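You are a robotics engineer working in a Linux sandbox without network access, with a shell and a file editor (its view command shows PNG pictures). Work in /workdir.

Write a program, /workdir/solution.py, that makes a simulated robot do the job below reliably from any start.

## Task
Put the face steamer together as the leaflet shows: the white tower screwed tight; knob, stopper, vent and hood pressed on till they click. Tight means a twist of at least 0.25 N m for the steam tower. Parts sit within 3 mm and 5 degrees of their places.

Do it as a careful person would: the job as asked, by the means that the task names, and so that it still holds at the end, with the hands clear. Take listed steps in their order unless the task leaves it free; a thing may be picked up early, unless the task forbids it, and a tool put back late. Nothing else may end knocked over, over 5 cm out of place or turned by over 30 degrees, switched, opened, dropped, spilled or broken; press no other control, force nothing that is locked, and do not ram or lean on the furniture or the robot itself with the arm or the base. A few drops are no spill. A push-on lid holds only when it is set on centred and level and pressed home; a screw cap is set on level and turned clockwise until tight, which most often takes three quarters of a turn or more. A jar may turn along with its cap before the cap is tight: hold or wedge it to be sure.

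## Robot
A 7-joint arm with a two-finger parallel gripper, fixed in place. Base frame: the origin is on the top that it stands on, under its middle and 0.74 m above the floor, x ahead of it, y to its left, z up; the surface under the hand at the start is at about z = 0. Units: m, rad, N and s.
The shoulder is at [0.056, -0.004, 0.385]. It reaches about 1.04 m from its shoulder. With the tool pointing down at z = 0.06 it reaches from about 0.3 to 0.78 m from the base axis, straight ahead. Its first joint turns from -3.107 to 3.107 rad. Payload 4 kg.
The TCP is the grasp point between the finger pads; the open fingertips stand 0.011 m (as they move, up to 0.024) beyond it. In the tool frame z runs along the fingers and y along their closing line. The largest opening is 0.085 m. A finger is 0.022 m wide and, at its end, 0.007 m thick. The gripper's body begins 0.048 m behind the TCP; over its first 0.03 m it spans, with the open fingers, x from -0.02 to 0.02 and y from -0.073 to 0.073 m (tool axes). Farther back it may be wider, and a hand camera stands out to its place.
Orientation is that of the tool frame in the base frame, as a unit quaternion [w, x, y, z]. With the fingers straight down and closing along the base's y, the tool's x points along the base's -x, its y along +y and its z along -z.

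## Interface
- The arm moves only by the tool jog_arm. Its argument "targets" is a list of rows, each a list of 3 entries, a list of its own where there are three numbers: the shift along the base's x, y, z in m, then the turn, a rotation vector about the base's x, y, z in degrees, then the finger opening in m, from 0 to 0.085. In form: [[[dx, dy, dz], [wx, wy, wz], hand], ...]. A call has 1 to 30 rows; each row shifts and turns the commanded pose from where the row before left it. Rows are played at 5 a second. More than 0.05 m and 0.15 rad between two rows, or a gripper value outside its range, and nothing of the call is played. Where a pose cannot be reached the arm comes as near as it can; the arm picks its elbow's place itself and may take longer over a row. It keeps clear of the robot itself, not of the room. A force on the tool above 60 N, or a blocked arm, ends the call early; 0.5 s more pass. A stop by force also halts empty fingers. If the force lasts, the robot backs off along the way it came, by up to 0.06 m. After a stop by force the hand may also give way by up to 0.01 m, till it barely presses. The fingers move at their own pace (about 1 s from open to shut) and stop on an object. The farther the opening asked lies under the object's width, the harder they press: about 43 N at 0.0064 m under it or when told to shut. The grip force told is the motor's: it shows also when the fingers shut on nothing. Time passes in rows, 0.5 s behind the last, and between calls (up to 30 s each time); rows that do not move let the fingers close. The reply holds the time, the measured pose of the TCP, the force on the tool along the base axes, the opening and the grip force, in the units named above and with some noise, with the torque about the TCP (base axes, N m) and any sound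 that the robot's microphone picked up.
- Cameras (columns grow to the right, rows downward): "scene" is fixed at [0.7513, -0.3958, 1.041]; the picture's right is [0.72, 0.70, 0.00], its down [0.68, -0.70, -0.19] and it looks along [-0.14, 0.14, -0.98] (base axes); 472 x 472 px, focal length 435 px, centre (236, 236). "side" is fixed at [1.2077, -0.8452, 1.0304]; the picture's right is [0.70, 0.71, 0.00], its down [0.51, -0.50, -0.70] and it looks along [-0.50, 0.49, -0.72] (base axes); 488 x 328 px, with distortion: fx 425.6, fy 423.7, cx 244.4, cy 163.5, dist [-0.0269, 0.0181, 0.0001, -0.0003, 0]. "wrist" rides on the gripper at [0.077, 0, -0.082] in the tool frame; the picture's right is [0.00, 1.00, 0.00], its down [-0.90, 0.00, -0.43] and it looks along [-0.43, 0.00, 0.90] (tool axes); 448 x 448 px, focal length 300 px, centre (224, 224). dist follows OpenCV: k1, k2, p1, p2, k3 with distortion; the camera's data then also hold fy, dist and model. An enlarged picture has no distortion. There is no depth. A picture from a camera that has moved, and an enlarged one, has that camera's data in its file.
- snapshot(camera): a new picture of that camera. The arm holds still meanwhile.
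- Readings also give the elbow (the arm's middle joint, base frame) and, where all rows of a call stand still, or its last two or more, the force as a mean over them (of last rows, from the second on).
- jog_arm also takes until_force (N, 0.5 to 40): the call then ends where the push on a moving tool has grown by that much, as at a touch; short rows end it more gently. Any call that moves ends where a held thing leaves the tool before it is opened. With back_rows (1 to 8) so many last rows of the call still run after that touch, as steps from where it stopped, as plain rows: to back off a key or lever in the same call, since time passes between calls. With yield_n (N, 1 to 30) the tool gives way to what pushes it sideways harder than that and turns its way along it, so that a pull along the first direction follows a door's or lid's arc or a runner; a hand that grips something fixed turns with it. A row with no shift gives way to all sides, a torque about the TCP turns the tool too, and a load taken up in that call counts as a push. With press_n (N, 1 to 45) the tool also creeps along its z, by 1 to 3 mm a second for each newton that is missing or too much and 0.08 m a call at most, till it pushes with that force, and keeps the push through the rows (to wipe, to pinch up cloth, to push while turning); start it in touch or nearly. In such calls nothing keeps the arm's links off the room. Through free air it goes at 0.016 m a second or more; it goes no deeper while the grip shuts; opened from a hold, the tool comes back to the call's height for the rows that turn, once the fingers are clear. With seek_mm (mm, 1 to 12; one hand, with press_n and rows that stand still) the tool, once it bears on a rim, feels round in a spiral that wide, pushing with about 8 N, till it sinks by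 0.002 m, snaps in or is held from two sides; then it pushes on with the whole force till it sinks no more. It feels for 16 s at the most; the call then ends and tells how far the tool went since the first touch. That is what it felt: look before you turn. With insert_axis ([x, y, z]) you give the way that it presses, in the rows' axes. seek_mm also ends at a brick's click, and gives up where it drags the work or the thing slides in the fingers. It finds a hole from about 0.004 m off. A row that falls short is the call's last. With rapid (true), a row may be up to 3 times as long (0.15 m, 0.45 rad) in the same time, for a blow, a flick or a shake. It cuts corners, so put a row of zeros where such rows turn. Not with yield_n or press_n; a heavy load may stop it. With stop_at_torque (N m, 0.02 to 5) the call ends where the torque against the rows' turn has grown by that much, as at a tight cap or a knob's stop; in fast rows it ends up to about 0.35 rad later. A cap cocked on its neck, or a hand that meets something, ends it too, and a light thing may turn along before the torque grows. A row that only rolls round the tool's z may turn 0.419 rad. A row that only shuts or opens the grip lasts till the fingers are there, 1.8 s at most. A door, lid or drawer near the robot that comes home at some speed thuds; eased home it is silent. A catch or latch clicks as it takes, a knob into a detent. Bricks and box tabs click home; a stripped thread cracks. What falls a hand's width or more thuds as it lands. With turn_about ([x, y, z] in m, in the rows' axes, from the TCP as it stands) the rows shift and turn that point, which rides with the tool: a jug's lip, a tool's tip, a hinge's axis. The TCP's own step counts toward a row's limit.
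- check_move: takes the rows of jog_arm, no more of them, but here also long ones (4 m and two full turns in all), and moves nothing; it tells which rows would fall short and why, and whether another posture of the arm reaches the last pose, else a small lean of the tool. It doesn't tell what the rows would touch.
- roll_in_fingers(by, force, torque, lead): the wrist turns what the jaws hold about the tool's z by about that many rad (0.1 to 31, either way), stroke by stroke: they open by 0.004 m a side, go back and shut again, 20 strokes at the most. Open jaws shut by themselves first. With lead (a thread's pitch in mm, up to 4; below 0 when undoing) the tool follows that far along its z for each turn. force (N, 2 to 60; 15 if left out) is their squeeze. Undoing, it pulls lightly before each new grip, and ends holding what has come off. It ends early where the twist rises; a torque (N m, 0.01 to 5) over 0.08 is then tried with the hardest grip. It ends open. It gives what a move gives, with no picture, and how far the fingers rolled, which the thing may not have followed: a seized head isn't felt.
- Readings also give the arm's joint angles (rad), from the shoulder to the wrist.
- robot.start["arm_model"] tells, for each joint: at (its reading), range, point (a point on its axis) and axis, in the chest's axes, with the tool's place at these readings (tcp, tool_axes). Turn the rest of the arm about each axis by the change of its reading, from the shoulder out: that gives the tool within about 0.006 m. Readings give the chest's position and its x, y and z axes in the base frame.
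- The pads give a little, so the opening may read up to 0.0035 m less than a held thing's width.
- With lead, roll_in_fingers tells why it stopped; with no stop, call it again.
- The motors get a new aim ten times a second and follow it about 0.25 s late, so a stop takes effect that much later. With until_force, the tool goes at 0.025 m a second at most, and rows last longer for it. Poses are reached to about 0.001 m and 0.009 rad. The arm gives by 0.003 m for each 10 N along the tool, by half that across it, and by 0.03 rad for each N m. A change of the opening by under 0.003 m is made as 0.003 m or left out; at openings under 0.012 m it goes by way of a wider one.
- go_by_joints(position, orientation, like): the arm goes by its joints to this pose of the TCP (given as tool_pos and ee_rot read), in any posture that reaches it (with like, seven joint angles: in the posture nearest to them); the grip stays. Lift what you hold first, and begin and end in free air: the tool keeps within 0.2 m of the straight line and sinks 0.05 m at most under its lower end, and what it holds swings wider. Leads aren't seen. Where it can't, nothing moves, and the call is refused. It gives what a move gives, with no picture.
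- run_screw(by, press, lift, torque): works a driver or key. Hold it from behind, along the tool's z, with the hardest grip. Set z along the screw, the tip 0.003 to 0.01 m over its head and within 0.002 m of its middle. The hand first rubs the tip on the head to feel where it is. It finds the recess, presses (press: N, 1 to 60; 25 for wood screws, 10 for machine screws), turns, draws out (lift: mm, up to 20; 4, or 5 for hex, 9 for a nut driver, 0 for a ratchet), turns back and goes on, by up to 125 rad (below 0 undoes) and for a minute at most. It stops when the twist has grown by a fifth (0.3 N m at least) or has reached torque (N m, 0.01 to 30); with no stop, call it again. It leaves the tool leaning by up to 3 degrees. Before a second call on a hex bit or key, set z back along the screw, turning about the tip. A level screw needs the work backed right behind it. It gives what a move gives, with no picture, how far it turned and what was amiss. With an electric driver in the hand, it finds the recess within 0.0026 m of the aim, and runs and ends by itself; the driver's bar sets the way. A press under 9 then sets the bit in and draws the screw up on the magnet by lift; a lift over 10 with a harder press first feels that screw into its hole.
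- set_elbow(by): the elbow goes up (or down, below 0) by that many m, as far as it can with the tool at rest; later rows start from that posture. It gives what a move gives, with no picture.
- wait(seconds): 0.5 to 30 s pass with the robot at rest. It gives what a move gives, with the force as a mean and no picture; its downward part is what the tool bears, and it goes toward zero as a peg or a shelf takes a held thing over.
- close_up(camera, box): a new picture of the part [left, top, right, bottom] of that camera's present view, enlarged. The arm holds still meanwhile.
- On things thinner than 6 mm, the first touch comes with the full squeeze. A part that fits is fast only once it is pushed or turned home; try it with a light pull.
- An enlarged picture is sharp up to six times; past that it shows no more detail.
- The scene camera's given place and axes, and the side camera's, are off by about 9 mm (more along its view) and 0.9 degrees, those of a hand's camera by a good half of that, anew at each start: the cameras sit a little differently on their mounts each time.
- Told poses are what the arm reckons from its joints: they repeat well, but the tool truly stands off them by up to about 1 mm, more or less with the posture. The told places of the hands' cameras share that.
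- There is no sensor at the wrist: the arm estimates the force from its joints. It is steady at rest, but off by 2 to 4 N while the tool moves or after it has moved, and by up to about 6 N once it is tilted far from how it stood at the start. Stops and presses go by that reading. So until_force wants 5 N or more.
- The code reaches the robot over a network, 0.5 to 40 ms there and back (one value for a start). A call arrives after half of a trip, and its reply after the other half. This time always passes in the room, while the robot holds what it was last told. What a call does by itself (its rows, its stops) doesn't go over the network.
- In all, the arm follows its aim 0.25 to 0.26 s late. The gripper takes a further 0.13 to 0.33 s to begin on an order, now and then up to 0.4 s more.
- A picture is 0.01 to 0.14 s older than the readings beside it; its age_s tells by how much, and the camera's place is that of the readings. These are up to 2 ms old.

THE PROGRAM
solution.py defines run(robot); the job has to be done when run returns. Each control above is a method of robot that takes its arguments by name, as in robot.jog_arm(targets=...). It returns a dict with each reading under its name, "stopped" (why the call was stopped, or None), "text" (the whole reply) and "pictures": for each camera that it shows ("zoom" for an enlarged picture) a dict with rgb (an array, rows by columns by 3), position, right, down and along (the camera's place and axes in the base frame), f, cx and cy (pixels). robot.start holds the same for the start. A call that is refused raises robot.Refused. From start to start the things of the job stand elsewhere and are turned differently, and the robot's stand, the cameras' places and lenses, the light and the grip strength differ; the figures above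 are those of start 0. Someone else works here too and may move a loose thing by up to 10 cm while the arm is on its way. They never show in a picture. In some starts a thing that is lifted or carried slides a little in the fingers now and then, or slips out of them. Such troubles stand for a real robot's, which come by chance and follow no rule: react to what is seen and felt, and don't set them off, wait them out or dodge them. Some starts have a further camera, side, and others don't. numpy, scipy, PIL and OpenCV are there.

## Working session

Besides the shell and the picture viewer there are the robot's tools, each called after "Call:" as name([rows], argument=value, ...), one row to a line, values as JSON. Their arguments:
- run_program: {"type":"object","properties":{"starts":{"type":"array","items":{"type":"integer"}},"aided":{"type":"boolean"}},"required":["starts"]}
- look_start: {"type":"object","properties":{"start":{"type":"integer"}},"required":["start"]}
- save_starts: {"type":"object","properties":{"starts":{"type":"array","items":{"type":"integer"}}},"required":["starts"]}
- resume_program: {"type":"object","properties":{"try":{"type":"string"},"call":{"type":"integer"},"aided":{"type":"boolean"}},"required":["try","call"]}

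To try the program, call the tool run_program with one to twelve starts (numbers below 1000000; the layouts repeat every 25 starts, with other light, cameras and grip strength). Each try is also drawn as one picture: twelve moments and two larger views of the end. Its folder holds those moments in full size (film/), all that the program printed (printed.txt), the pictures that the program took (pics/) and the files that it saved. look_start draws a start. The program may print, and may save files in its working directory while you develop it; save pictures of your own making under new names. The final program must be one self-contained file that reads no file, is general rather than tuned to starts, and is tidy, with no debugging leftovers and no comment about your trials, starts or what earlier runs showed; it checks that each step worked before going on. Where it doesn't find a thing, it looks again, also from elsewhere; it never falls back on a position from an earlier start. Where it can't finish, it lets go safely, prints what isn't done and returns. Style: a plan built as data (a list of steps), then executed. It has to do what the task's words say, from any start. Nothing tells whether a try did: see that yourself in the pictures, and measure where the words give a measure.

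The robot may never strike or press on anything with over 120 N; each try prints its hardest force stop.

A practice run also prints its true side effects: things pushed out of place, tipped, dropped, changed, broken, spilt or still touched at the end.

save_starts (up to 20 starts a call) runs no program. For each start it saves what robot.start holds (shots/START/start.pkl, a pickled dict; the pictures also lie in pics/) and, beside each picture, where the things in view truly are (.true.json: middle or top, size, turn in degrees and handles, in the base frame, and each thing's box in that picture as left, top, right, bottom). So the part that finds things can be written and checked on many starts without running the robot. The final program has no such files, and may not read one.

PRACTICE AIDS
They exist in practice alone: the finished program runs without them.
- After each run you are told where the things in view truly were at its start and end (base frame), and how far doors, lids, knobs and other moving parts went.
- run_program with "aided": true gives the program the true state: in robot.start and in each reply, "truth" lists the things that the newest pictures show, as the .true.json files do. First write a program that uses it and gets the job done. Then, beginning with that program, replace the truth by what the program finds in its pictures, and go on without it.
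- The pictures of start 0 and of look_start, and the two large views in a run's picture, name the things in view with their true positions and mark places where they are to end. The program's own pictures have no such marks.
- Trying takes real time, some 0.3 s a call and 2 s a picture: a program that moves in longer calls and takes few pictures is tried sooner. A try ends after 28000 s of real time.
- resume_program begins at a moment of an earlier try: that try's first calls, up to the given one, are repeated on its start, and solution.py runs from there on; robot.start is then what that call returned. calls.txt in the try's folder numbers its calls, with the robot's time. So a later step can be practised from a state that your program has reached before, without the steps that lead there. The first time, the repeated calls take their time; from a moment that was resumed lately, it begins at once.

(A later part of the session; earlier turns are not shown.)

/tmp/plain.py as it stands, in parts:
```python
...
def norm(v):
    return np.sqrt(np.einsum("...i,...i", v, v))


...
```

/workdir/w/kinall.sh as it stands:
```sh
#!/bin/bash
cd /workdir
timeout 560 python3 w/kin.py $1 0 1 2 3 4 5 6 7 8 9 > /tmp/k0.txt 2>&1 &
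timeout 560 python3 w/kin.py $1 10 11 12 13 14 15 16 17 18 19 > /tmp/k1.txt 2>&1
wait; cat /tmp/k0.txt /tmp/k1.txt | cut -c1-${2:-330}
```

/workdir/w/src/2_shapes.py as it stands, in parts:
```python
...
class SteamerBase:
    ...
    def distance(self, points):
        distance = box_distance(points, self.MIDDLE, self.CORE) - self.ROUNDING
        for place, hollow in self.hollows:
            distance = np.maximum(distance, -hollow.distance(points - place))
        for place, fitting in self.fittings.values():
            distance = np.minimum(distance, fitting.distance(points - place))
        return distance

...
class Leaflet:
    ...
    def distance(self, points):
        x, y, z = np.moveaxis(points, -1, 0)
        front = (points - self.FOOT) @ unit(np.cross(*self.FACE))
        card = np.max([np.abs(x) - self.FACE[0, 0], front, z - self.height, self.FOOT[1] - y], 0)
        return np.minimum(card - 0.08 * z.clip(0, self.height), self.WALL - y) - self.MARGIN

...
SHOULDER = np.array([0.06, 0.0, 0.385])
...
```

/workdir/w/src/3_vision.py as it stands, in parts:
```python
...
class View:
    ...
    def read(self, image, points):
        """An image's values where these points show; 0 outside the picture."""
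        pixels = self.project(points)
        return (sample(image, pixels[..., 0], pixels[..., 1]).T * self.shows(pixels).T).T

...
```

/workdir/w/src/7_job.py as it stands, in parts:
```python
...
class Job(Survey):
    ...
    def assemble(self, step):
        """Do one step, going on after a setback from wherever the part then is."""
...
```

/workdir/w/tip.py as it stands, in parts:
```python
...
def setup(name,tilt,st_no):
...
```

```bash
cd /workdir; cat w/src/4_arm.py; cat w/kin.py
```

```text
# ------------------------------------------------------------------------------------- the arm

def blend(start, end, step=0.04, angle=0.13):
    """Poses along the straight line from one pose to another, without the first."""
    shift, spin = end.p - start.p, turn_between(start.R, end.R)
    count = int(max(norm(shift) / step, norm(spin) / angle)) + 1
    return [Pose(start.p + shift * t, turn(spin * t) @ start.R) for t in np.arange(1, count + 1) / count]


def between(start, end, step=0.06):
    """Postures along the straight way from one to another, with both of them."""
    return np.linspace(start, end, int(abs(end - start).max() / step) + 2)


def tool_path(start, end):
    """The poses through which the tool passes from one posture to another."""
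    return list(map(Pose, *linkage(between(start, end))[2]))


def separation(a, b):
    return norm(a.p - b.p) + 0.1 * norm(turn_between(a.R, b.R))


def closest(poses, pose):
    """The index of the pose in a list that lies nearest to this one."""
    return int(np.argmin([separation(pose, other) for other in poses]))


class Arm:
    """The robot's controls. `aim` is the commanded pose, `tool` the measured one."""

    def __init__(self, robot):
        self.robot, self.reading = robot, robot.start
        self.aim, self.grip = self.tool, min(OPEN, self.gap)
        self.mounts = {"wrist": np.zeros(6), "scene": np.zeros(6)}
        self.lenses = {name: robot.start["pictures"][name] for name in self.mounts}
        self.clicked = self.loaded = False
        self.bumps = 0

    @property
    def tool(self):
        w, x, y, z = self.reading["ee_rot"]
        return Pose(np.array(self.reading["tool_pos"]), Rotation.from_quat([x, y, z, w]).as_matrix())

    @property
    def joints(self):
        return np.array(self.reading["joint angles"])

    @property
    def gap(self):
        return self.reading["finger_gap"]

    @property
    def force(self):
        return np.array(self.reading["contact_force"])

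    @property
    def grip_force(self):
        return self.reading["grip_force"]

    @property
    def holding(self):
        return self.gap > 0.0012 and self.grip_force > 1.2

    def call(self, control, **arguments):
        try:
            self.reading = getattr(self.robot, control)(**arguments)
        except self.robot.Refused as refusal:
            self.aim = self.tool
            raise Setback(f"the robot refused a move ({refusal})") from refusal
        self.clicked |= bool(re.search(r"heard:.*(click|snap)", self.reading["text"]))

    def follow(self, poses, **options):
        """Go through these poses; returns why the arm stopped early, or None."""
        poses = [pose for a, b in zip([self.aim] + poses, poses) for pose in blend(a, b, 0.049, 0.145)]
        for start in range(0, len(poses), 30):
            rows = []
            for pose in poses[start:start + 30]:
                rows.append([(pose.p - self.aim.p).tolist(),
                             (turn_between(self.aim.R, pose.R) / DEG).tolist(), float(self.grip)])
                self.aim = pose
            self.call("jog_arm", targets=rows, **options)
            if self.reading["stopped"] or "press_n" in options:
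                self.aim = self.tool
                return self.reading["stopped"]
        return None

    def move(self, poses):
        """Go through these poses in free air; if something is in the way, come back."""
        path, goal = [self.aim] + poses, poses[-1]
        stopped = self.follow(poses)
        if stopped and "blocked" in stopped:
            self.bumps += 1
            self.follow(path[:max(1, closest(path, self.tool))][::-1])
        elif stopped and "left the tool" in stopped and not self.loaded:
            stopped = self.follow(poses[closest(poses, self.tool):])
        for _ in range(3):
            miss = separation(self.tool, goal)
            if miss < 0.005 and not stopped:
                return
            if stopped or miss > 0.03 or norm(self.force) > 10 or "out of reach" in self.reading["text"]:
                break
            self.aim = self.tool
            stopped = self.follow([goal])
        self.aim = self.tool
        raise Setback(f"the arm did not get where it should ({stopped or 'it fell short'})")

    def shift(self, shift, step=0.03):
        self.move(blend(self.aim, self.aim.shifted(shift), step))

    def trim(self, goal, within=0.0007):
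        """Correct the aim till the measured pose is the goal."""
        for _ in range(5):
            shift, spin = goal.p - self.tool.p, turn_between(self.tool.R, goal.R)
            if norm(shift * [1, 1, 0.7]) < within and norm(spin) < 0.015 or norm(self.force) > 10:
                break
            spin *= norm(spin) > 0.012
            self.follow([Pose(self.aim.p + 0.7 * shift, turn(spin) @ self.aim.R)])

    def feel(self, shift, force=8.0, step=0.002):
        """Move slowly till the tool meets something; returns whether it did."""
        return bool(self.follow(blend(self.aim, self.aim.shifted(shift), step), until_force=force))

    def lower(self, goal):
        """Go straight to a pose near other things, and stop at any touch."""
        if self.follow(blend(self.aim, goal, 0.012), until_force=9):
            raise Setback("the hand met something on its way down")

    def press(self, force, rows=6, **options):
        """Push straight down with this force."""
        return self.follow([self.aim] * rows, press_n=force, insert_axis=[0, 0, -1], **options)

    def set_grip(self, gap):
        self.grip, self.loaded = float(np.clip(gap, 0, OPEN)), False
        self.follow([self.aim])

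    def close_on(self, width, squeeze):
        """Close the jaws and let them settle; returns whether they hold something of this width."""
        self.set_grip(width - squeeze)
        for _ in range(4):
            gap = self.gap
            if not self.follow([self.aim] * 2) and abs(self.gap - gap) < 0.0005:
                break
        self.loaded = self.holding and -0.007 < self.gap - width < 0.003
        return self.loaded

    def hop(self, start, end):
        """Go straight from posture to posture, by halves if need be; returns why it stopped early."""
        goal = linkage(end)[2]
        x, y, z, w = Rotation.from_matrix(goal.R).as_quat().tolist()
        try:
            self.call("go_by_joints", position=goal.p.tolist(), orientation=[w, x, y, z],
                      like=end.tolist())
        except Setback:
            if abs(end - start).max() > 0.15:
                return self.hop(start, (start + end) / 2) or self.hop((start + end) / 2, end)
            stopped = self.follow([goal])
            return stopped or ("it left its posture" if abs(self.joints - end).max() > 0.3 else None)
        self.aim = self.tool if self.reading["stopped"] else goal
        return self.reading["stopped"]

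    def go(self, route):
        """Go through these postures in short hops; if something is in the way, come back."""
        stride = 1.2 if self.loaded else 2.0
        route = route[:1] + [joints for a, b in zip(route, route[1:]) for joints in between(a, b, stride)[1:]]
        for start, end in zip(route, route[1:]):
            stopped = self.hop(start, end)
            if stopped and "left the tool" in stopped and not self.loaded:
                stopped = self.hop(self.joints, end)
            if stopped and "blocked" in stopped:
                self.bumps += 1
                self.hop(self.joints, start)
            if stopped:
                raise Setback(f"the arm did not get where it should ({stopped})")

    def bodies(self, camera):
        """The corners of the parts of the robot that may stand in this camera's view."""
        tool, cube, ball = self.tool, box_surface((2, 2, 2)), 0.085 * unit(box_surface((3, 3, 3)))
        margin = 0.003 if camera == "wrist" else 0.015
        hand = [tool.out(centre + (half + margin) * cube)
                for centre, half in hand_boxes(round(self.gap / MM))]
        if camera == "wrist":
            return hand[:9]
        joints = [SHOULDER * [1, 1, 0], SHOULDER, self.reading["elbow"],
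                  wrist_at(tool), tool.p - 0.05 * tool.R[:, 2]]
        return hand + [np.vstack([a + ball, b + ball]) for a, b in zip(joints, joints[1:])]

    def look(self, camera="wrist", at=None, size=None):
        """A new picture, if asked enlarged to show a ball of this size round that point."""
        mount, gap = self.mounts[camera], self.gap if camera == "wrist" else None
        if at is None:
            return View(self.robot.snapshot(camera=camera)["pictures"][camera], mount, gap)
        whole = View(self.lenses[camera], mount)
        if camera == "wrist":
            whole.told = self.tool.times(CAMERA)
        extent = np.array(whole.rgb.shape[1::-1])
        half = np.clip(size / whole.pixel_size(at), extent.min() / 12, extent.min() / 2)
        middle = np.clip(whole.project(at), half, extent - half)
        reply = self.robot.close_up(camera=camera, box=np.r_[middle - half, middle + half].tolist())
        return View(reply["pictures"]["zoom"], mount, gap)
"""kin.py mode starts...: kinematic dry run; mode 0 = as laid out, n>0 = parts tipped at random (seed n)"""
exec(open('/workdir/w/data.py').read())
import time, io
leaf=pickle.load(open('/workdir/w/leaf_all.pkl','rb'))
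def swing(joints):
    elbow, wrist = linkage(joints)[0][[3, 5]] - SHOULDER
    right = unit(np.cross(wrist, UP))
    return np.arctan2(elbow @ right, elbow @ np.cross(right, unit(wrist)))
def tag():
    f=sys._getframe(2); names=[]; part=''
    while f:
        if f.f_code.co_name not in ('follow','call','move','go','<module>','assemble','fetch','hop'): names.append(f.f_code.co_name)
        if f.f_code.co_name=='assemble': part=f.f_locals['step'].part
        f=f.f_back
    return part+':'+'/'.join(names[::-1])
class Robot:
    class Refused(Exception): pass
    def __init__(s,st):
        s.start=st; s.q=np.array(st['joint angles']); s.T=linkage(s.q)[2]; s.gap=0.085; s.path=[]; s.tags=[]; s.n=s.hops=0; s.job=None; s.width=None; s.t=0
        st.update(s.read())
    def read(s,stopped=None):
        pl,_,T=linkage(s.q); x,y,z,w=Rotation.from_matrix(T.R).as_quat(); s.n+=1
        held=s.width is not None and s.gap<s.width
        return {'tool_pos':T.p,'ee_rot':[w,x,y,z],'joint angles':s.q,'elbow':pl[3],'finger_gap':s.width if held else s.gap,'grip_force':40*held,'contact_force':[0,0,0],'wrist_torque':[0,0,0],'text':'heard: click','stopped':stopped}
    def jog_arm(s,targets,**o):
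        for d,w,g in targets:
            assert norm(d)<=0.05 and norm(w)*DEG<=0.15
            T=Pose(s.T.p+d,turn(np.array(w)*DEG)@s.T.R); s.gap=g
            if 'until_force' in o and s.job.held and T.times(s.job.in_hand).out(s.job.held.shape.skin)[:,2].min()<-0.0015: s.T=linkage(s.q)[2]; return s.read('touch')
            s.T=T; s.q=next(foresee(s.q,[s.T])); s.path.append(s.q); s.tags.append(tag())
        if 'press_n' in o: s.T=linkage(s.q)[2]
        return s.read()
    def go_by_joints(s,position,orientation,like):
        like=np.array(like); s.T=linkage(like)[2]; assert norm(s.T.p-position)<1e-6
        q=next(foresee(like-0.12*np.eye(7)[2]*like[2],[s.T])); t=tag()+'*'
        for x in np.linspace(s.q,q,int(abs(q-s.q).max()/0.1)+2)[1:]: s.path.append(x); s.tags.append(t)
        s.t+=0.6+abs(q-s.q).max()/0.37; s.q=q; s.hops+=1; return s.read()
    def snapshot(s,camera): return s.start
class Dry(Job):
    log=None
    def scan(s,thorough=()): pass
    def look(s,*a): s.carried()
    def find(s,name,*a):
        if name in s.lost: s.lost.discard(name); s.log.append('refind')
        return s.things[name]
    def sight(s,*a): return True
    def fit_in_hand(s,pose,view): return 1,pose
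    def check_hold(s): pass
    def sight_seat(s,step): pass
    def see_on_seat(s,step): return s.seated(step,step.home)
    def place_leaflet(s,shots):
        s.things['leaflet']=Thing('leaflet',L); sh,mi=L.into(np.array([SHOULDER,s.middle])); s.tuck=np.sign(mi[0]-sh[0])*(sh[1]>Leaflet.WALL-LAMP_REACH); s.n0=s.n0 or len(rb.path)
    def calibrate(s):
        target=s.things['base'].pose.p+UP*0.05; s.k0=0
        for heading,lean in CALIBRATION_VIEWS:
            tool=s.first_in_reach(viewpoint(target,share*heading*DEG,(lean+more)*DEG,0.23) for more in (0,12,-12,24,-24) for share in (1,0.7))
            if tool is not None: s.travel(tool); s.k0+=1
    def pick(s,reach):
        s.arm.robot.width=reach.grasp.closed; s.log.append(f"{reach.part.name[:4]}{reach.part.tilt/DEG:.0f}:{reach.cost:.1f}/{np.arccos(-reach.tool.R[2,2])/DEG:.0f}" if reach.part.tilt>0.1 or reach.cost>2 else '')
        super().pick(reach)
    def let_go(s): super().let_go(); s.arm.robot.width=None
    def screw(s,step): s.arm.robot.width=HOLDS['tower'].width; s.k=0; super().screw(step); s.arm.robot.width=None
    def twist(s,tools): s.arm.follow(tools); s.k+=1; s.log.append(f'tw{len(tools)}'*(s.k==1)); return s.k==5
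mode=int(sys.argv[1])
for st_no in map(int,sys.argv[2:]):
    t0=time.process_time(); st=load(st_no); SHAPES['base']=SteamerBase(); rb=Robot(st); job=rb.job=Dry(Arm(rb)); job.log=[]; job.n0=0
    job.things={n:true_thing(n) for n in LOOKS}; job.things['base'].pose=Pose(job.things['base'].pose.p*[1,1,0],job.things['base'].pose.R)
    L=Pose(*leaf[st_no]); job.lost=set(); job.calibrated=True; job.seen_at=[t.centre for t in job.things.values()]
    rng=np.random.default_rng(mode*100+st_no)
    for n in LOOKS if mode else ():
        if n!='base':
            for _ in range(50):
                t=resting(n,job.things[n].centre*[1,1,0]+rng.normal(size=3)*[0.03,0.03,0],rng.choice(LOOKS[n].tilts)*DEG,rng.uniform(0,7))
                if job.distance(t.skin,(n,),table=False).min()>0.01 and Thing('leaflet',L).distance(t.skin).min()>0.01: job.things[n]=t; break
    out=io.StringIO(); sh=L.into(SHOULDER)
    with contextlib.redirect_stdout(out):
        job.look_round(); n0=job.n0
        for n in LOOKS:
            tool=job.vantage(job.things[n].centre*[1,1,0],0)
            if tool is None: print('no vantage',n)
            else: job.travel(tool)
        ATTEMPTS=3
        for step in PLAN:
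            try: job.assemble(step)
            except Setback as e:
                job.held=None; rb.width=None; job.note_fitted(step,step.home)
    P=np.array(rb.path); worst=[]
    # rod: 0.33 ahead of the shoulder where the robot is by the wall, else anywhere near its usual place
    xs=[sh[0]+0.33,sh[0]+0.4,sh[0]-0.3] if job.tuck else [-0.26,-0.2,-0.14]
    rod=np.vstack([[x,y,0.685+max(0,-0.26-y)] for x in xs for y in np.arange(-0.42,0.11,0.02)]); rod=L.out(rod)
    for q in P:
        a,b,c=linkage(q)[0][1::2]; pts=np.vstack([np.linspace(a,b,8),np.linspace(b,c,12)]); worst.append(min(norm(pts[:,None]-rod).min(),Leaflet.WALL-L.into(pts)[:,1].max())-0.052)
    sw=np.array([swing(q) for q in P])/DEG; ex=np.abs(P)-[3.054,2.199,3.054,2.53,3.054,2.042,3.054]
    print(st_no,'tuck',job.tuck,'cal',job.k0,'calls',rb.n,'hops',rb.hops,'%.0fs'%rb.t,'lamp %.0f/%.0f/%.0f'%(worst[0]*1000,min(worst[8:n0])*1000,min(worst[n0:])*1000),'sw %.0f..%.0f'%(sw[n0:].min(),sw[n0:].max()),'lim %.2f'%ex.max(),'cpu %.0f'%(time.process_time()-t0),' '.join(filter(None,job.log)),[l for l in out.getvalue().split('\n') if l and 'in place' not in l] or '',flush=True)
    i,j=np.unravel_index(ex.argmax(),ex.shape); k=n0+int(np.argmin(worst[n0:]))
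    if ex.max()>-0.02: print('   lim',i,'joint',j+1,rb.tags[i],P[i].round(2),'polar',to_polar(linkage(P[i])[2]).round(2),'sw',sw[i].round())
    if worst[k]<0.01: print('   lamp',k,rb.tags[k],P[k].round(2),'polar',to_polar(linkage(P[k])[2]).round(2),'sw',sw[k].round())
```

```bash
cd /workdir; cat w/src/2_shapes.py | sed -n 1,289p
```

```text
# ------------------------------------------------------------------------------------- the things

class SteamerBase:
    """A rounded box with the tank's well, the boiler's neck, the knob's shaft and the fitted parts."""

    NECK = np.array([-42, 8, 52]) * MM
    SHAFT = np.array([8, -37, 52]) * MM
    WELL = np.array([50, 12, 28]) * MM
    ROUNDING = 0.0063
    MIDDLE = np.array([0, 0, 26.7]) * MM
    CORE = np.array([92.2, 56.2, 25.3]) * MM - ROUNDING
    centre, radius = MIDDLE, 0.108

    def __init__(self):
        self.fittings = {
            "neck": (self.NECK, Lathe([(16.4, 0), (21.2, 0), (21.2, 18.5), (19.7, 20), (17.9, 20),
                                       (16.4, 18.5)])),
            "shaft": (self.SHAFT, Lathe([(0, 0), (11.3, 0), (11.3, 0.9), (10.7, 1.5), (3, 1.5),
                                         (3, 9.5), (2.2, 10.3), (0, 10.3)]))}
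        self.hollows = [
            (self.WELL, Lathe([(0, 0), (25.6, 0), (25.6, 22.5), (27.1, 24), (27.1, 27), (0, 27)])),
            (self.NECK - UP * 0.024, Lathe([(0, 0), (16.4, 0), (16.4, 27), (0, 27)]))]
        self.skin = self.MIDDLE + (self.CORE + self.ROUNDING) * box_surface((9, 6, 3))

    @property
    def height(self):
        return self.top_at(self.NECK)

    @property
    def size(self):
        return max(0.11, np.hypot(0.095, self.height - self.MIDDLE[2]))

    def top_at(self, seat):
        """How high the base, with what is fitted to it, stands at a seat."""
        return max([self.NECK[2]] + [place[2] + fitting.height for place, fitting in self.fittings.values()
                                     if place[0] == seat[0]])

    def distance(self, points):
        distance = box_distance(points, self.MIDDLE, self.CORE) - self.ROUNDING
        for place, hollow in self.hollows:
            distance = np.maximum(distance, -hollow.distance(points - place))
        for place, fitting in self.fittings.values():
            distance = np.minimum(distance, fitting.distance(points - place))
        return distance

    def outline(self, eye, step):
        pieces = []
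        for place, fitting in self.fittings.values():
            points, directions = fitting.outline(eye - place, step)
            pieces.append((points + place, directions))
        for radius, height in self.hollows[0][1].rings[:3]:
            points, directions = ring_points(radius, height, step)
            pieces.append((points + self.WELL, directions))
        axes = np.eye(3)
        for i, a, b, sign in itertools.product(range(3), (-1, 1), (-1, 1), (-1, 1)):
            u, v, along = axes[i - 1] * a, axes[i - 2] * b, axes[i] * self.CORE
            middle = self.MIDDLE + (u + v) * self.CORE
            sight = (eye - middle) * (1 - axes[i])
            sine = min(1, self.ROUNDING / norm(sight))
            normal = unit(sight) * sine + sign * np.cross(axes[i], unit(sight)) * np.sqrt(1 - sine ** 2)
            if normal @ u >= 0 and normal @ v >= 0:
                middle = middle + normal * self.ROUNDING
                pieces.append(line_points(middle - along, middle + along, step))
        return joined(pieces)


class Leaflet:
    """A card on a folded stand. It faces -y, and the wall is behind it."""

    WALL = 0.107
    FOOT = np.array([0, -0.0965, 0])
    FACE = np.array([[0.21, 0, 0], unit(np.array([0, 0.186, 0.265])) * 0.297])
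    MARGIN = 0.005  # kept from its foot; more is kept higher up, where the wrist sweeps past
    centre, size, radius, height = UP * 0.133, 0.27, 0.23, 0.265

    def __init__(self):
        self.corners = self.on_face(np.array([(-1, 0), (1, 0), (1, 1), (-1, 1)]))
        self.skin = np.vstack([self.corners, self.corners * [1, -1, 0]])

    def on_face(self, shares):
        """Points on the card, from -1 to 1 across it and from 0 to 1 up it."""
        return self.FOOT + shares @ self.FACE

    def distance(self, points):
        x, y, z = np.moveaxis(points, -1, 0)
        front = (points - self.FOOT) @ unit(np.cross(*self.FACE))
        card = np.max([np.abs(x) - self.FACE[0, 0], front, z - self.height, self.FOOT[1] - y], 0)
        return np.minimum(card - 0.08 * z.clip(0, self.height), self.WALL - y) - self.MARGIN

    def outline(self, eye, step):
        return joined([line_points(a, b, step) for a, b in zip(self.corners, np.roll(self.corners, 1, 0))])


SHAPES = {
    "base": SteamerBase(),
    "leaflet": Leaflet(),
    "knob": Lathe([(0, 9), (3.2, 9), (3.2, 0), (12.85, 0), (12.4, 15.5), (8, 16.25), (0, 16.25)],
                  [(6.45, 16.25), (8, 16.25)]),
    "filter": Lathe([(0, 0), (15.3, 0), (16, 0.7), (16, 33.3), (6, 33.3), (6, 56.8), (4.8, 58),
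                     (0, 58)], [(16, 29.9)]),
    "seal": Lathe([(21.5, 0.9), (22.4, 0), (26.3, 0), (27.1, 0.8), (27.1, 7.2), (26.3, 8),
                   (22.4, 8), (21.5, 7.1)]),
    "tower": Lathe([(22.3, 0), (26.8, 0), (26.8, 62), (22, 62), (22, 74), (18.2, 74), (17, 72.8),
                    (17, 56), (22.3, 56)], [(26.8, 16.4)]),
    "cup": Lathe([(0, 0), (15.8, 0), (16.4, 0.6), (16.4, 22.2), (20.1, 22.2), (20.1, 29.9),
                  (14.5, 29.9), (13.2, 28.6), (13.2, 4), (0, 4)]),
    "wick": Lathe([(0, 0), (11.4, 0), (12.6, 1.2), (12.6, 34.8), (11.4, 36), (0, 36)]),
    "tank": Lathe([(0, 0), (24, 0), (25.2, 1.2), (25.2, 73.3), (21.6, 80.5), (13.2, 83.3),
                   (13.2, 92), (10.8, 92), (10.8, 60), (0, 60)]),
    "stopper": Lathe([(0, 0), (9.8, 0), (10.6, 0.8), (10.6, 8.7), (14.8, 8.7), (14.8, 18.3),
                      (13.6, 19.9), (0, 19.9)]),
    "vent": Lathe([(22.4, 0), (29, 0), (29, 3), (25.4, 3), (25.4, 34), (24.4, 35), (0, 35), (0, 32),
                   (22.4, 32)]),
    "hood": Lathe([(26, 0), (29.2, 0), (29.2, 13.8), (53.2, 54), (53.2, 65.1), (52.3, 66),
                   (50.2, 66), (50.2, 53.8), (26, 13.8)]),
}

# How a part is held: its width between the pads, the band of heights that they may bear on, how far
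# down the fingertips may go when it is to be fitted, the pads' distance from its axis, and by how
# much the jaws close under its width to hold it and open over its width to let it go.
Hold = namedtuple("Hold", "width low high fitting offset squeeze play")
HOLDS = {name: Hold(*np.array(values) * MM) for name, values in {
    "knob": (25.6, 2.5, 16, 3, 0, 8, 10),
    "filter": (12, 35, 58, 45, 0, 8, 10),
    "seal": (7.9, 2, 8, 3.5, 22.8, 8, 5),
    "tower": (53.6, 2, 62, 32, 0, 8, 12),
    "cup": (40, 14, 30, 23.5, 0, 8, 10),
    "wick": (25, 10, 34, 27.5, 0, 5, 10),
    "tank": (50.4, 2, 73, 48, 0, 8, 10),
    "stopper": (30, 5, 18, 10.5, 0, 8, 10),
    "vent": (50.6, 7, 33, 10, 0, 8, 12),
    "hood": (4, 55, 66, 55, 51.3, 8, 10),
}.items()}
# Further holds, by which a part that has fallen over can be turned.
SPARE_HOLDS = {"hood": [Hold(*np.array((58.4, 1, 13, 0, 0, 6, 10)) * MM)]}


class Thing:
    """A shape at a pose."""

    def __init__(self, name, pose):
        self.name, self.shape, self.pose = name, SHAPES[name], pose

    @property
    def centre(self):
        return self.pose.out(self.shape.centre)

    @property
    def tilt(self):
        return np.arccos(np.clip(self.pose.R[2, 2], -1, 1))

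    @property
    def skin(self):
        return self.pose.out(self.shape.skin)

    def distance(self, points):
        return self.shape.distance(self.pose.into(points))


# ------------------------------------------------------------------------------------- the robot

SHOULDER = np.array([0.06, 0.0, 0.385])
UPPER_ARM, FOREARM, WRIST_TO_TCP = 0.4208, 0.3143, 0.3095
WRIST_RANGE = (0.256, 0.722)
JOINT_SIGNS = np.array([1, 1, -1, 1, -1, 1, -1])
JOINT_LIMITS = np.array([2.9, 2.1, 2.9, 2.52, 2.9, 1.94, 2.9])
# The postures tried for a pose: how far the elbow is swung to the right, which way the wrist bends.
SWINGS, BENDS = np.array(list(itertools.product(np.arange(-90, 91, 10) * DEG, (1, -1)))).T
LINK_RADIUS = 0.055
# Lamps stand out from the wall: this high, this far, and at least this far along it from the robot.
LAMP_HEIGHT, LAMP_REACH, LAMP_GAP = 0.68, 0.39, 0.29
STAND = (np.array([0.02, 0.033, 0.0]), np.array([0.108, 0.177, 0.103]))  # its middle and half size
MAST, MAST_RADIUS = np.array([-0.045, 0.165, 0.0]), 0.04  # it stands on the stand
CAMERA = Pose(np.array([0.077, 0.0, -0.082]),
              np.column_stack([[0, 1, 0], unit(np.array([-0.903, 0, -0.43])),
                               unit(np.array([-0.43, 0, 0.903]))]))
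FINGERS_DOWN = np.diag([1.0, -1.0, -1.0])
OPEN = 0.085
FINGER_REACH = 0.047  # how far the fingers can go over a thing before it meets the palm


def fingertip(gap):
    """How far the fingertips stand beyond the TCP."""
    return np.interp(gap / MM, (0, 12, 25, 40, 55, 70, 85),
                     (23.9, 24.1, 23.7, 22.3, 19.8, 16.2, 10.8)) * MM


@lru_cache(None)
def hand_boxes(gap_mm):
    """The hand as boxes (centre, half size) in the tool frame; the first four are the fingers."""
    y, z = gap_mm / 2, fingertip(gap_mm * MM) / MM
    paired = [(11, y, y + 7, z - 38, z), (7.5, y + 7, y + 14, z - 46, z - 6),
              (18, y + 1, y + 14, z - 50, z - 38), (14, y + 14, y + 32, z - 60, z - 41)]
    spans = [((-x, x), sorted((s * y0, s * y1)), (z0, z1))
             for x, y0, y1, z0, z1 in paired for s in (-1, 1)]
    spans += [((-20, 20), (-70, 70), (-96, -48)), ((-38, 38), (-38, 38), (-160, -97)),
              ((36, 97), (-16, 16), (-120, -80)), ((-56, -32), (-18, 18), (-121, -81)),
              ((30, 78), (-50, 50), (-172, -133)), ((-42, 42), (-42, 42), (-350, -160))]
    spans = np.array(spans) * MM
    return list(zip(spans.mean(2), (spans[..., 1] - spans[..., 0]) / 2))


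@lru_cache(None)
def hand_skin(gap_mm):
    """Points on the hand's surface, and for each whether it lies on a finger."""
    points, on_finger = [], []
    for index, (centre, half) in enumerate(hand_boxes(gap_mm)):
        step = 0.008 if index < 4 else 0.014 if index < 9 else 0.025
        points.append(centre + half * box_surface(np.ceil(2 * half / step).astype(int) + 1))
        on_finger += [index < 4] * len(points[-1])
    return np.vstack(points), np.array(on_finger)


def bearing(point):
    """The direction of a point as seen from the arm's first joint."""
    return np.arctan2(point[1] - SHOULDER[1], point[0] - SHOULDER[0])


def tool_axes(heading, lean=0.0):
    """The tool with its camera on the side of this heading and the fingers leaning that way."""
    return about_z(heading) @ about_y(-lean) @ FINGERS_DOWN


def wrist_at(tool):
    return tool.p - WRIST_TO_TCP * tool.R[:, 2]


def postures(tool):
    """The joint angles that reach a pose, one row for each of SWINGS and BENDS."""
    wrist = wrist_at(tool) - SHOULDER
    span, right = norm(wrist), unit(np.cross(wrist, UP))
    along = (span ** 2 + UPPER_ARM ** 2 - FOREARM ** 2) / (2 * span)
    outward = np.c_[np.cos(SWINGS), np.sin(SWINGS)] @ [np.cross(right, unit(wrist)), right]
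    elbow = unit(wrist) * along + outward * np.sqrt(max(UPPER_ARM ** 2 - along ** 2, 0))
    R, angles = np.eye(3), []
    for link, sign in ((elbow, 1), (wrist - elbow, 1), (tool.R[:, 2], BENDS)):
        x, y, z = np.einsum("...i,...ij->j...", link, R)
        angles += [np.arctan2(sign * y, sign * x), sign * np.arctan2(np.hypot(x, y), z)]
        R = R @ about_z(angles[-2]) @ about_y(angles[-1])
    x, y, _ = (-tool.R[:, 0] @ R).T
    return np.stack(angles + [np.arctan2(y, x)], 1) * JOINT_SIGNS


def linkage(joints):
    """The places and axes of the joints, and the tool's pose, for one posture or for rows of them."""
    place, R, places, axes = SHOULDER + 0 * joints[..., :3], np.eye(3), [], []
    for angle, sign, length in zip(joints.T, JOINT_SIGNS,
                                   (0, UPPER_ARM, 0, FOREARM, 0, WRIST_TO_TCP, 0)):
        R = R @ (about_y if length else about_z)(sign * angle)
        places.append(place)
        axes.append(sign * R[..., 1 if length else 2])
        place = place + length * R[..., 2]
    return np.array(places), np.array(axes), Pose(place, R @ about_z(np.pi))


def foresee(joints, poses):
    """The postures through these poses, as the arm finds them when jogged: with the least motion."""
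    for pose in poses:
        for share in (0.5, 1, 1):
            places, axes, tool = linkage(joints)
            slopes = np.concatenate([np.cross(axes, tool.p - places), axes], -1)
            miss = np.concatenate([pose.p - tool.p, turn_between(tool.R, pose.R)], -1)
            inverse = np.linalg.pinv(np.moveaxis(slopes, 0, -2), 0.01)
            joints = joints + share * np.einsum("...i,...ij->...j", miss, inverse)
        yield joints


def to_polar(tool):
    """A pose as bearing, radius, height, lean (two numbers) and twist, which blend well on a path."""
    side = bearing(tool.p)
    R = about_z(-side) @ tool.R @ FINGERS_DOWN
    lean = swing_to(R[:, 2])
    twist = turn(-lean) @ R
    return np.array([side, norm((tool.p - SHOULDER)[:2]), tool.p[2], lean[0], lean[1],
                     np.arctan2(twist[1, 0], twist[0, 0])])


def from_polar(polar):
    """The pose for these polar numbers, drawn in or pushed out as far as the arm's reach demands."""
    side, radius, height, lean_x, lean_y, twist = polar
    R = turn([lean_x, lean_y, 0]) @ about_z(twist) @ FINGERS_DOWN
    back = WRIST_TO_TCP * R[:, 2]
    across = back[1] ** 2 + (height - back[2] - SHOULDER[2]) ** 2
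    near, far = (back[0] + np.sqrt(max(span ** 2 - across, 0.1 ** 2))
                 for span in (WRIST_RANGE[0] + 1e-5, WRIST_RANGE[1] - 1e-5))
    place = about_z(side) @ [np.clip(radius, near, far), 0, height] + SHOULDER * [1, 1, 0]
    return Pose(place, about_z(side) @ R)
```

```bash
cd /workdir; cat > /tmp/prof.py <<'E'
import sys,cProfile,pstats,signal
sys.argv=['tip.py','1','0']
exec(open('/workdir/w/tip.py').read())
job,step=setup('hood',180,int(__import__('os').environ.get('L',3)))
def stop(*a): raise KeyboardInterrupt
signal.signal(signal.SIGALRM,stop); signal.alarm(100)
pr=cProfile.Profile(); pr.enable()
try: job.assemble(step)
except (KeyboardInterrupt,Setback) as e: print('end',repr(e))
pr.disable(); print(job.log)
pstats.Stats(pr).sort_stats('cumtime').print_stats(22)
E
OMP_NUM_THREADS=1 python3 /tmp/prof.py 2>&1 | cut -c1-150
```

```text
hood: in place
['180/72', '66/57']
         37471133 function calls (37183955 primitive calls) in 56.011 seconds

   Ordered by: cumulative time
   List reduced from 386 to 22 due to restriction <22>

   ncalls  tottime  percall  cumtime  percall filename:lineno(function)
        1    0.000    0.000   56.085   56.085 <string>:1634(assemble)
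        1    0.001    0.001   55.532   55.532 <string>:1730(fetch)
      149    0.000    0.000   54.610    0.367 {built-in method builtins.next}
        7    0.000    0.000   54.484    7.783 <string>:1043(first)
     3693    0.096    0.000   54.417    0.015 <string>:1195(reaches)
     39/9    0.000    0.000   54.171    6.019 <string>:1608(way_up)
     22/9    0.040    0.002   54.171    6.019 <string>:1233(best_pick)
     8191    0.243    0.000   51.133    0.006 <string>:1211(checked_reach)
298171/77363    0.055    0.000   43.516    0.001 {built-in method builtins.min}
   600/49    0.003    0.000   43.497    0.888 <string>:1615(way_down)
       55    0.002    0.000   43.072    0.783 <string>:1621(<genexpr>)
        2    0.000    0.000   39.631   19.816 <string>:1717(choose_pick)
        5    0.000    0.000   39.219    7.844 <string>:1724(<genexpr>)
  596/239    0.009    0.000   30.982    0.130 <string>:1612(<lambda>)
     4227    0.263    0.000   26.184    0.006 <string>:1184(posture_costs)
    32115    2.798    0.000   25.320    0.001 <string>:1132(distance)
    25389    0.220    0.000   20.598    0.001 <string>:1147(room)
    12932    0.576    0.000   17.058    0.001 <string>:440(foresee)
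    58030    0.076    0.000   16.878    0.000 <string>:340(distance)
        1    0.000    0.000   15.593   15.593 <string>:1827(put_down)
        5    0.000    0.000   15.205    3.041 <string>:1833(<genexpr>)
    21112    1.015    0.000   12.395    0.001 <string>:222(distance)
```

```bash
cd /workdir; cat > /tmp/h180.py <<'E'
import sys,signal,os
args=sys.argv[1:]
sys.argv=['tip.py','1','0']
exec(open('/workdir/w/tip.py').read())
def stop(*a): raise KeyboardInterrupt
signal.signal(signal.SIGALRM,stop)
for l in map(int,args[2:]):
    job,step=setup(args[0],int(args[1]),l); signal.alarm(90); t0=time.process_time()
    p=job.things[args[0]]
    print(l,'polar r %.2f'%norm((p.centre-SHOULDER)[:2]),'room %.0f'%(job.distance(p.skin,(args[0],),table=False).min()*1000),end=' ')
    try: job.assemble(step)
    except (KeyboardInterrupt,Setback) as e: print('end',repr(e),end=' ')
    signal.alarm(0)
    print(job.log,'cpu %.0f'%(time.process_time()-t0),flush=True)
E
OMP_NUM_THREADS=1 timeout 550 python3 /tmp/h180.py hood 180 0 1 2 4 5 6 > /tmp/a.txt 2>&1 &
OMP_NUM_THREADS=1 timeout 550 python3 /tmp/h180.py hood 180 7 8 9 10 11 12 > /tmp/b.txt 2>&1; wait; cat /tmp/a.txt /tmp/b.txt
```

```text
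0 polar r 0.54 room 21 hood: in place
['180/72', '66/24', '0/0'] cpu 54
1 polar r 0.63 room 14 end KeyboardInterrupt() ['180/60'] cpu 90
2 polar r 0.65 room 40 hood: in place
['180/72', '66/24', '0/0'] cpu 41
4 polar r 0.43 room 10 hood: there is no clear way for the arm
hood: in place
['180/45', '66/24', '0/0'] cpu 66
5 polar r 0.63 room 40 hood: in place
['180/72', '66/24', '0/0'] cpu 44
6 polar r 0.79 room 40 hood: in place
['180/72', '66/24', '0/0'] cpu 44
7 polar r 0.80 room 40 end KeyboardInterrupt() ['180/72'] cpu 89
8 polar r 0.39 room 40 end KeyboardInterrupt() ['180/60'] cpu 89
9 polar r 0.53 room 34 end KeyboardInterrupt() ['180/72'] cpu 89
10 polar r 0.49 room 38 end KeyboardInterrupt() ['180/72'] cpu 89
11 polar r 0.77 room 40 hood: in place
['180/72', '66/24', '0/0'] cpu 41
12 polar r 0.30 room 40 end KeyboardInterrupt() ['180/60', '66/42'] cpu 89
```

```bash
cd /workdir; sed -i 's/signal.alarm(90)/signal.alarm(270)/' /tmp/h180.py
OMP_NUM_THREADS=1 timeout 560 python3 /tmp/h180.py hood 180 9 8 > /tmp/a.txt 2>&1 &
OMP_NUM_THREADS=1 timeout 560 python3 /tmp/h180.py hood 180 10 12 > /tmp/b.txt 2>&1; wait; cat /tmp/a.txt /tmp/b.txt
```

```text
9 polar r 0.53 room 34 hood: in place
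['180/72', '180/72', '66/24', '0/0'] cpu 109
8 polar r 0.39 room 40 hood: it can't be held so that it can be fitted
hood: in place
['180/60', '180/60', '66/42', '66/42', '66/42', '66/21', '0/0'] cpu 231
10 polar r 0.49 room 38 hood: in place
['180/72', '180/72', '66/24', '0/0'] cpu 110
12 polar r 0.30 room 40 hood: it can't be held so that it can be fitted
hood: in place
['180/60', '66/42', '66/42', '66/24', '0/0'] cpu 134
```

```bash
cd /workdir; OMP_NUM_THREADS=1 w/kinall.sh 0
```

```text
0 tuck 1.0 cal 6 calls 346 hops 81 184s lamp 83/73/22 sw 0..66 lim -0.11 cpu 13 towe90:2.2/30 tw24 
1 tuck 1.0 cal 6 calls 341 hops 76 165s lamp 94/82/36 sw -0..57 lim -0.26 cpu 14 towe90:2.0/30 tw24 
2 tuck 1.0 cal 6 calls 344 hops 79 177s lamp -40/46/31 sw -10..57 lim -0.04 cpu 14 towe90:2.0/18 tw24 
3 tuck 1.0 cal 6 calls 337 hops 72 172s lamp 2/56/34 sw 0..56 lim -0.15 cpu 13 towe90:2.2/45 tw24 
4 tuck 1.0 cal 6 calls 345 hops 80 186s lamp -35/58/20 sw -11..47 lim -0.07 cpu 11 towe90:2.6/18 tw24 
5 tuck 0.0 cal 6 calls 343 hops 78 157s lamp 169/165/26 sw -14..28 lim -0.18 cpu 10 towe90:1.8/30 tw24 
6 tuck 1.0 cal 6 calls 354 hops 89 203s lamp -18/56/23 sw -0..47 lim -0.06 cpu 13 towe90:2.2/60 tw24 
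7 tuck 0.0 cal 6 calls 362 hops 84 182s lamp 144/208/62 sw -27..45 lim -0.20 cpu 14 towe90:2.3/45 tw24 cup0:2.1/30 hood0:2.1/45 
8 tuck -0.0 cal 6 calls 340 hops 75 167s lamp 5/117/22 sw -38..19 lim -0.10 cpu 12 towe90:2.6/47 tw24 
9 tuck 0.0 cal 6 calls 344 hops 79 167s lamp 69/153/14 sw -16..10 lim -0.10 cpu 11 towe90:1.8/30 tw24 
10 tuck 1.0 cal 6 calls 343 hops 78 179s lamp -29/56/18 sw 0..56 lim -0.08 cpu 14 towe90:2.0/18 tw24 
11 tuck 0.0 cal 6 calls 377 hops 86 193s lamp 178/172/53 sw -19..38 lim -0.10 cpu 40 towe90:1.8/0 towe90:1.8/18 tw24 hood0:2.1/45 
12 tuck -0.0 cal 6 calls 331 hops 66 156s lamp 275/214/66 sw -27..40 lim -0.17 cpu 10 towe90:2.7/23 tw24 
13 tuck 1.0 cal 6 calls 362 hops 84 196s lamp 116/97/38 sw -1..57 lim -0.10 cpu 15 towe90:2.1/18 tw24 hood0:2.1/45 
14 tuck 1.0 cal 6 calls 345 hops 80 181s lamp 137/82/24 sw -12..56 lim -0.08 cpu 12 towe90:1.9/30 tw24 
15 tuck 1.0 cal 6 calls 348 hops 83 184s lamp 36/91/39 sw -20..57 lim -0.04 cpu 15 towe90:2.4/30 tw24 
16 tuck 1.0 cal 6 calls 359 hops 94 215s lamp -4/59/33 sw -9..76 lim -0.07 cpu 17 towe90:2.4/45 tw24 
17 tuck 0.0 cal 6 calls 342 hops 77 162s lamp 129/196/42 sw -19..28 lim -0.10 cpu 14 towe90:1.9/18 tw24 
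18 tuck 1.0 cal 6 calls 338 hops 73 173s lamp 120/87/36 sw 0..47 lim -0.04 cpu 12 towe90:3.5/23 tw24 
19 tuck 0.0 cal 6 calls 339 hops 74 173s lamp 135/177/27 sw -19..10 lim -0.08 cpu 11 towe90:3.8/35 tw24 
```

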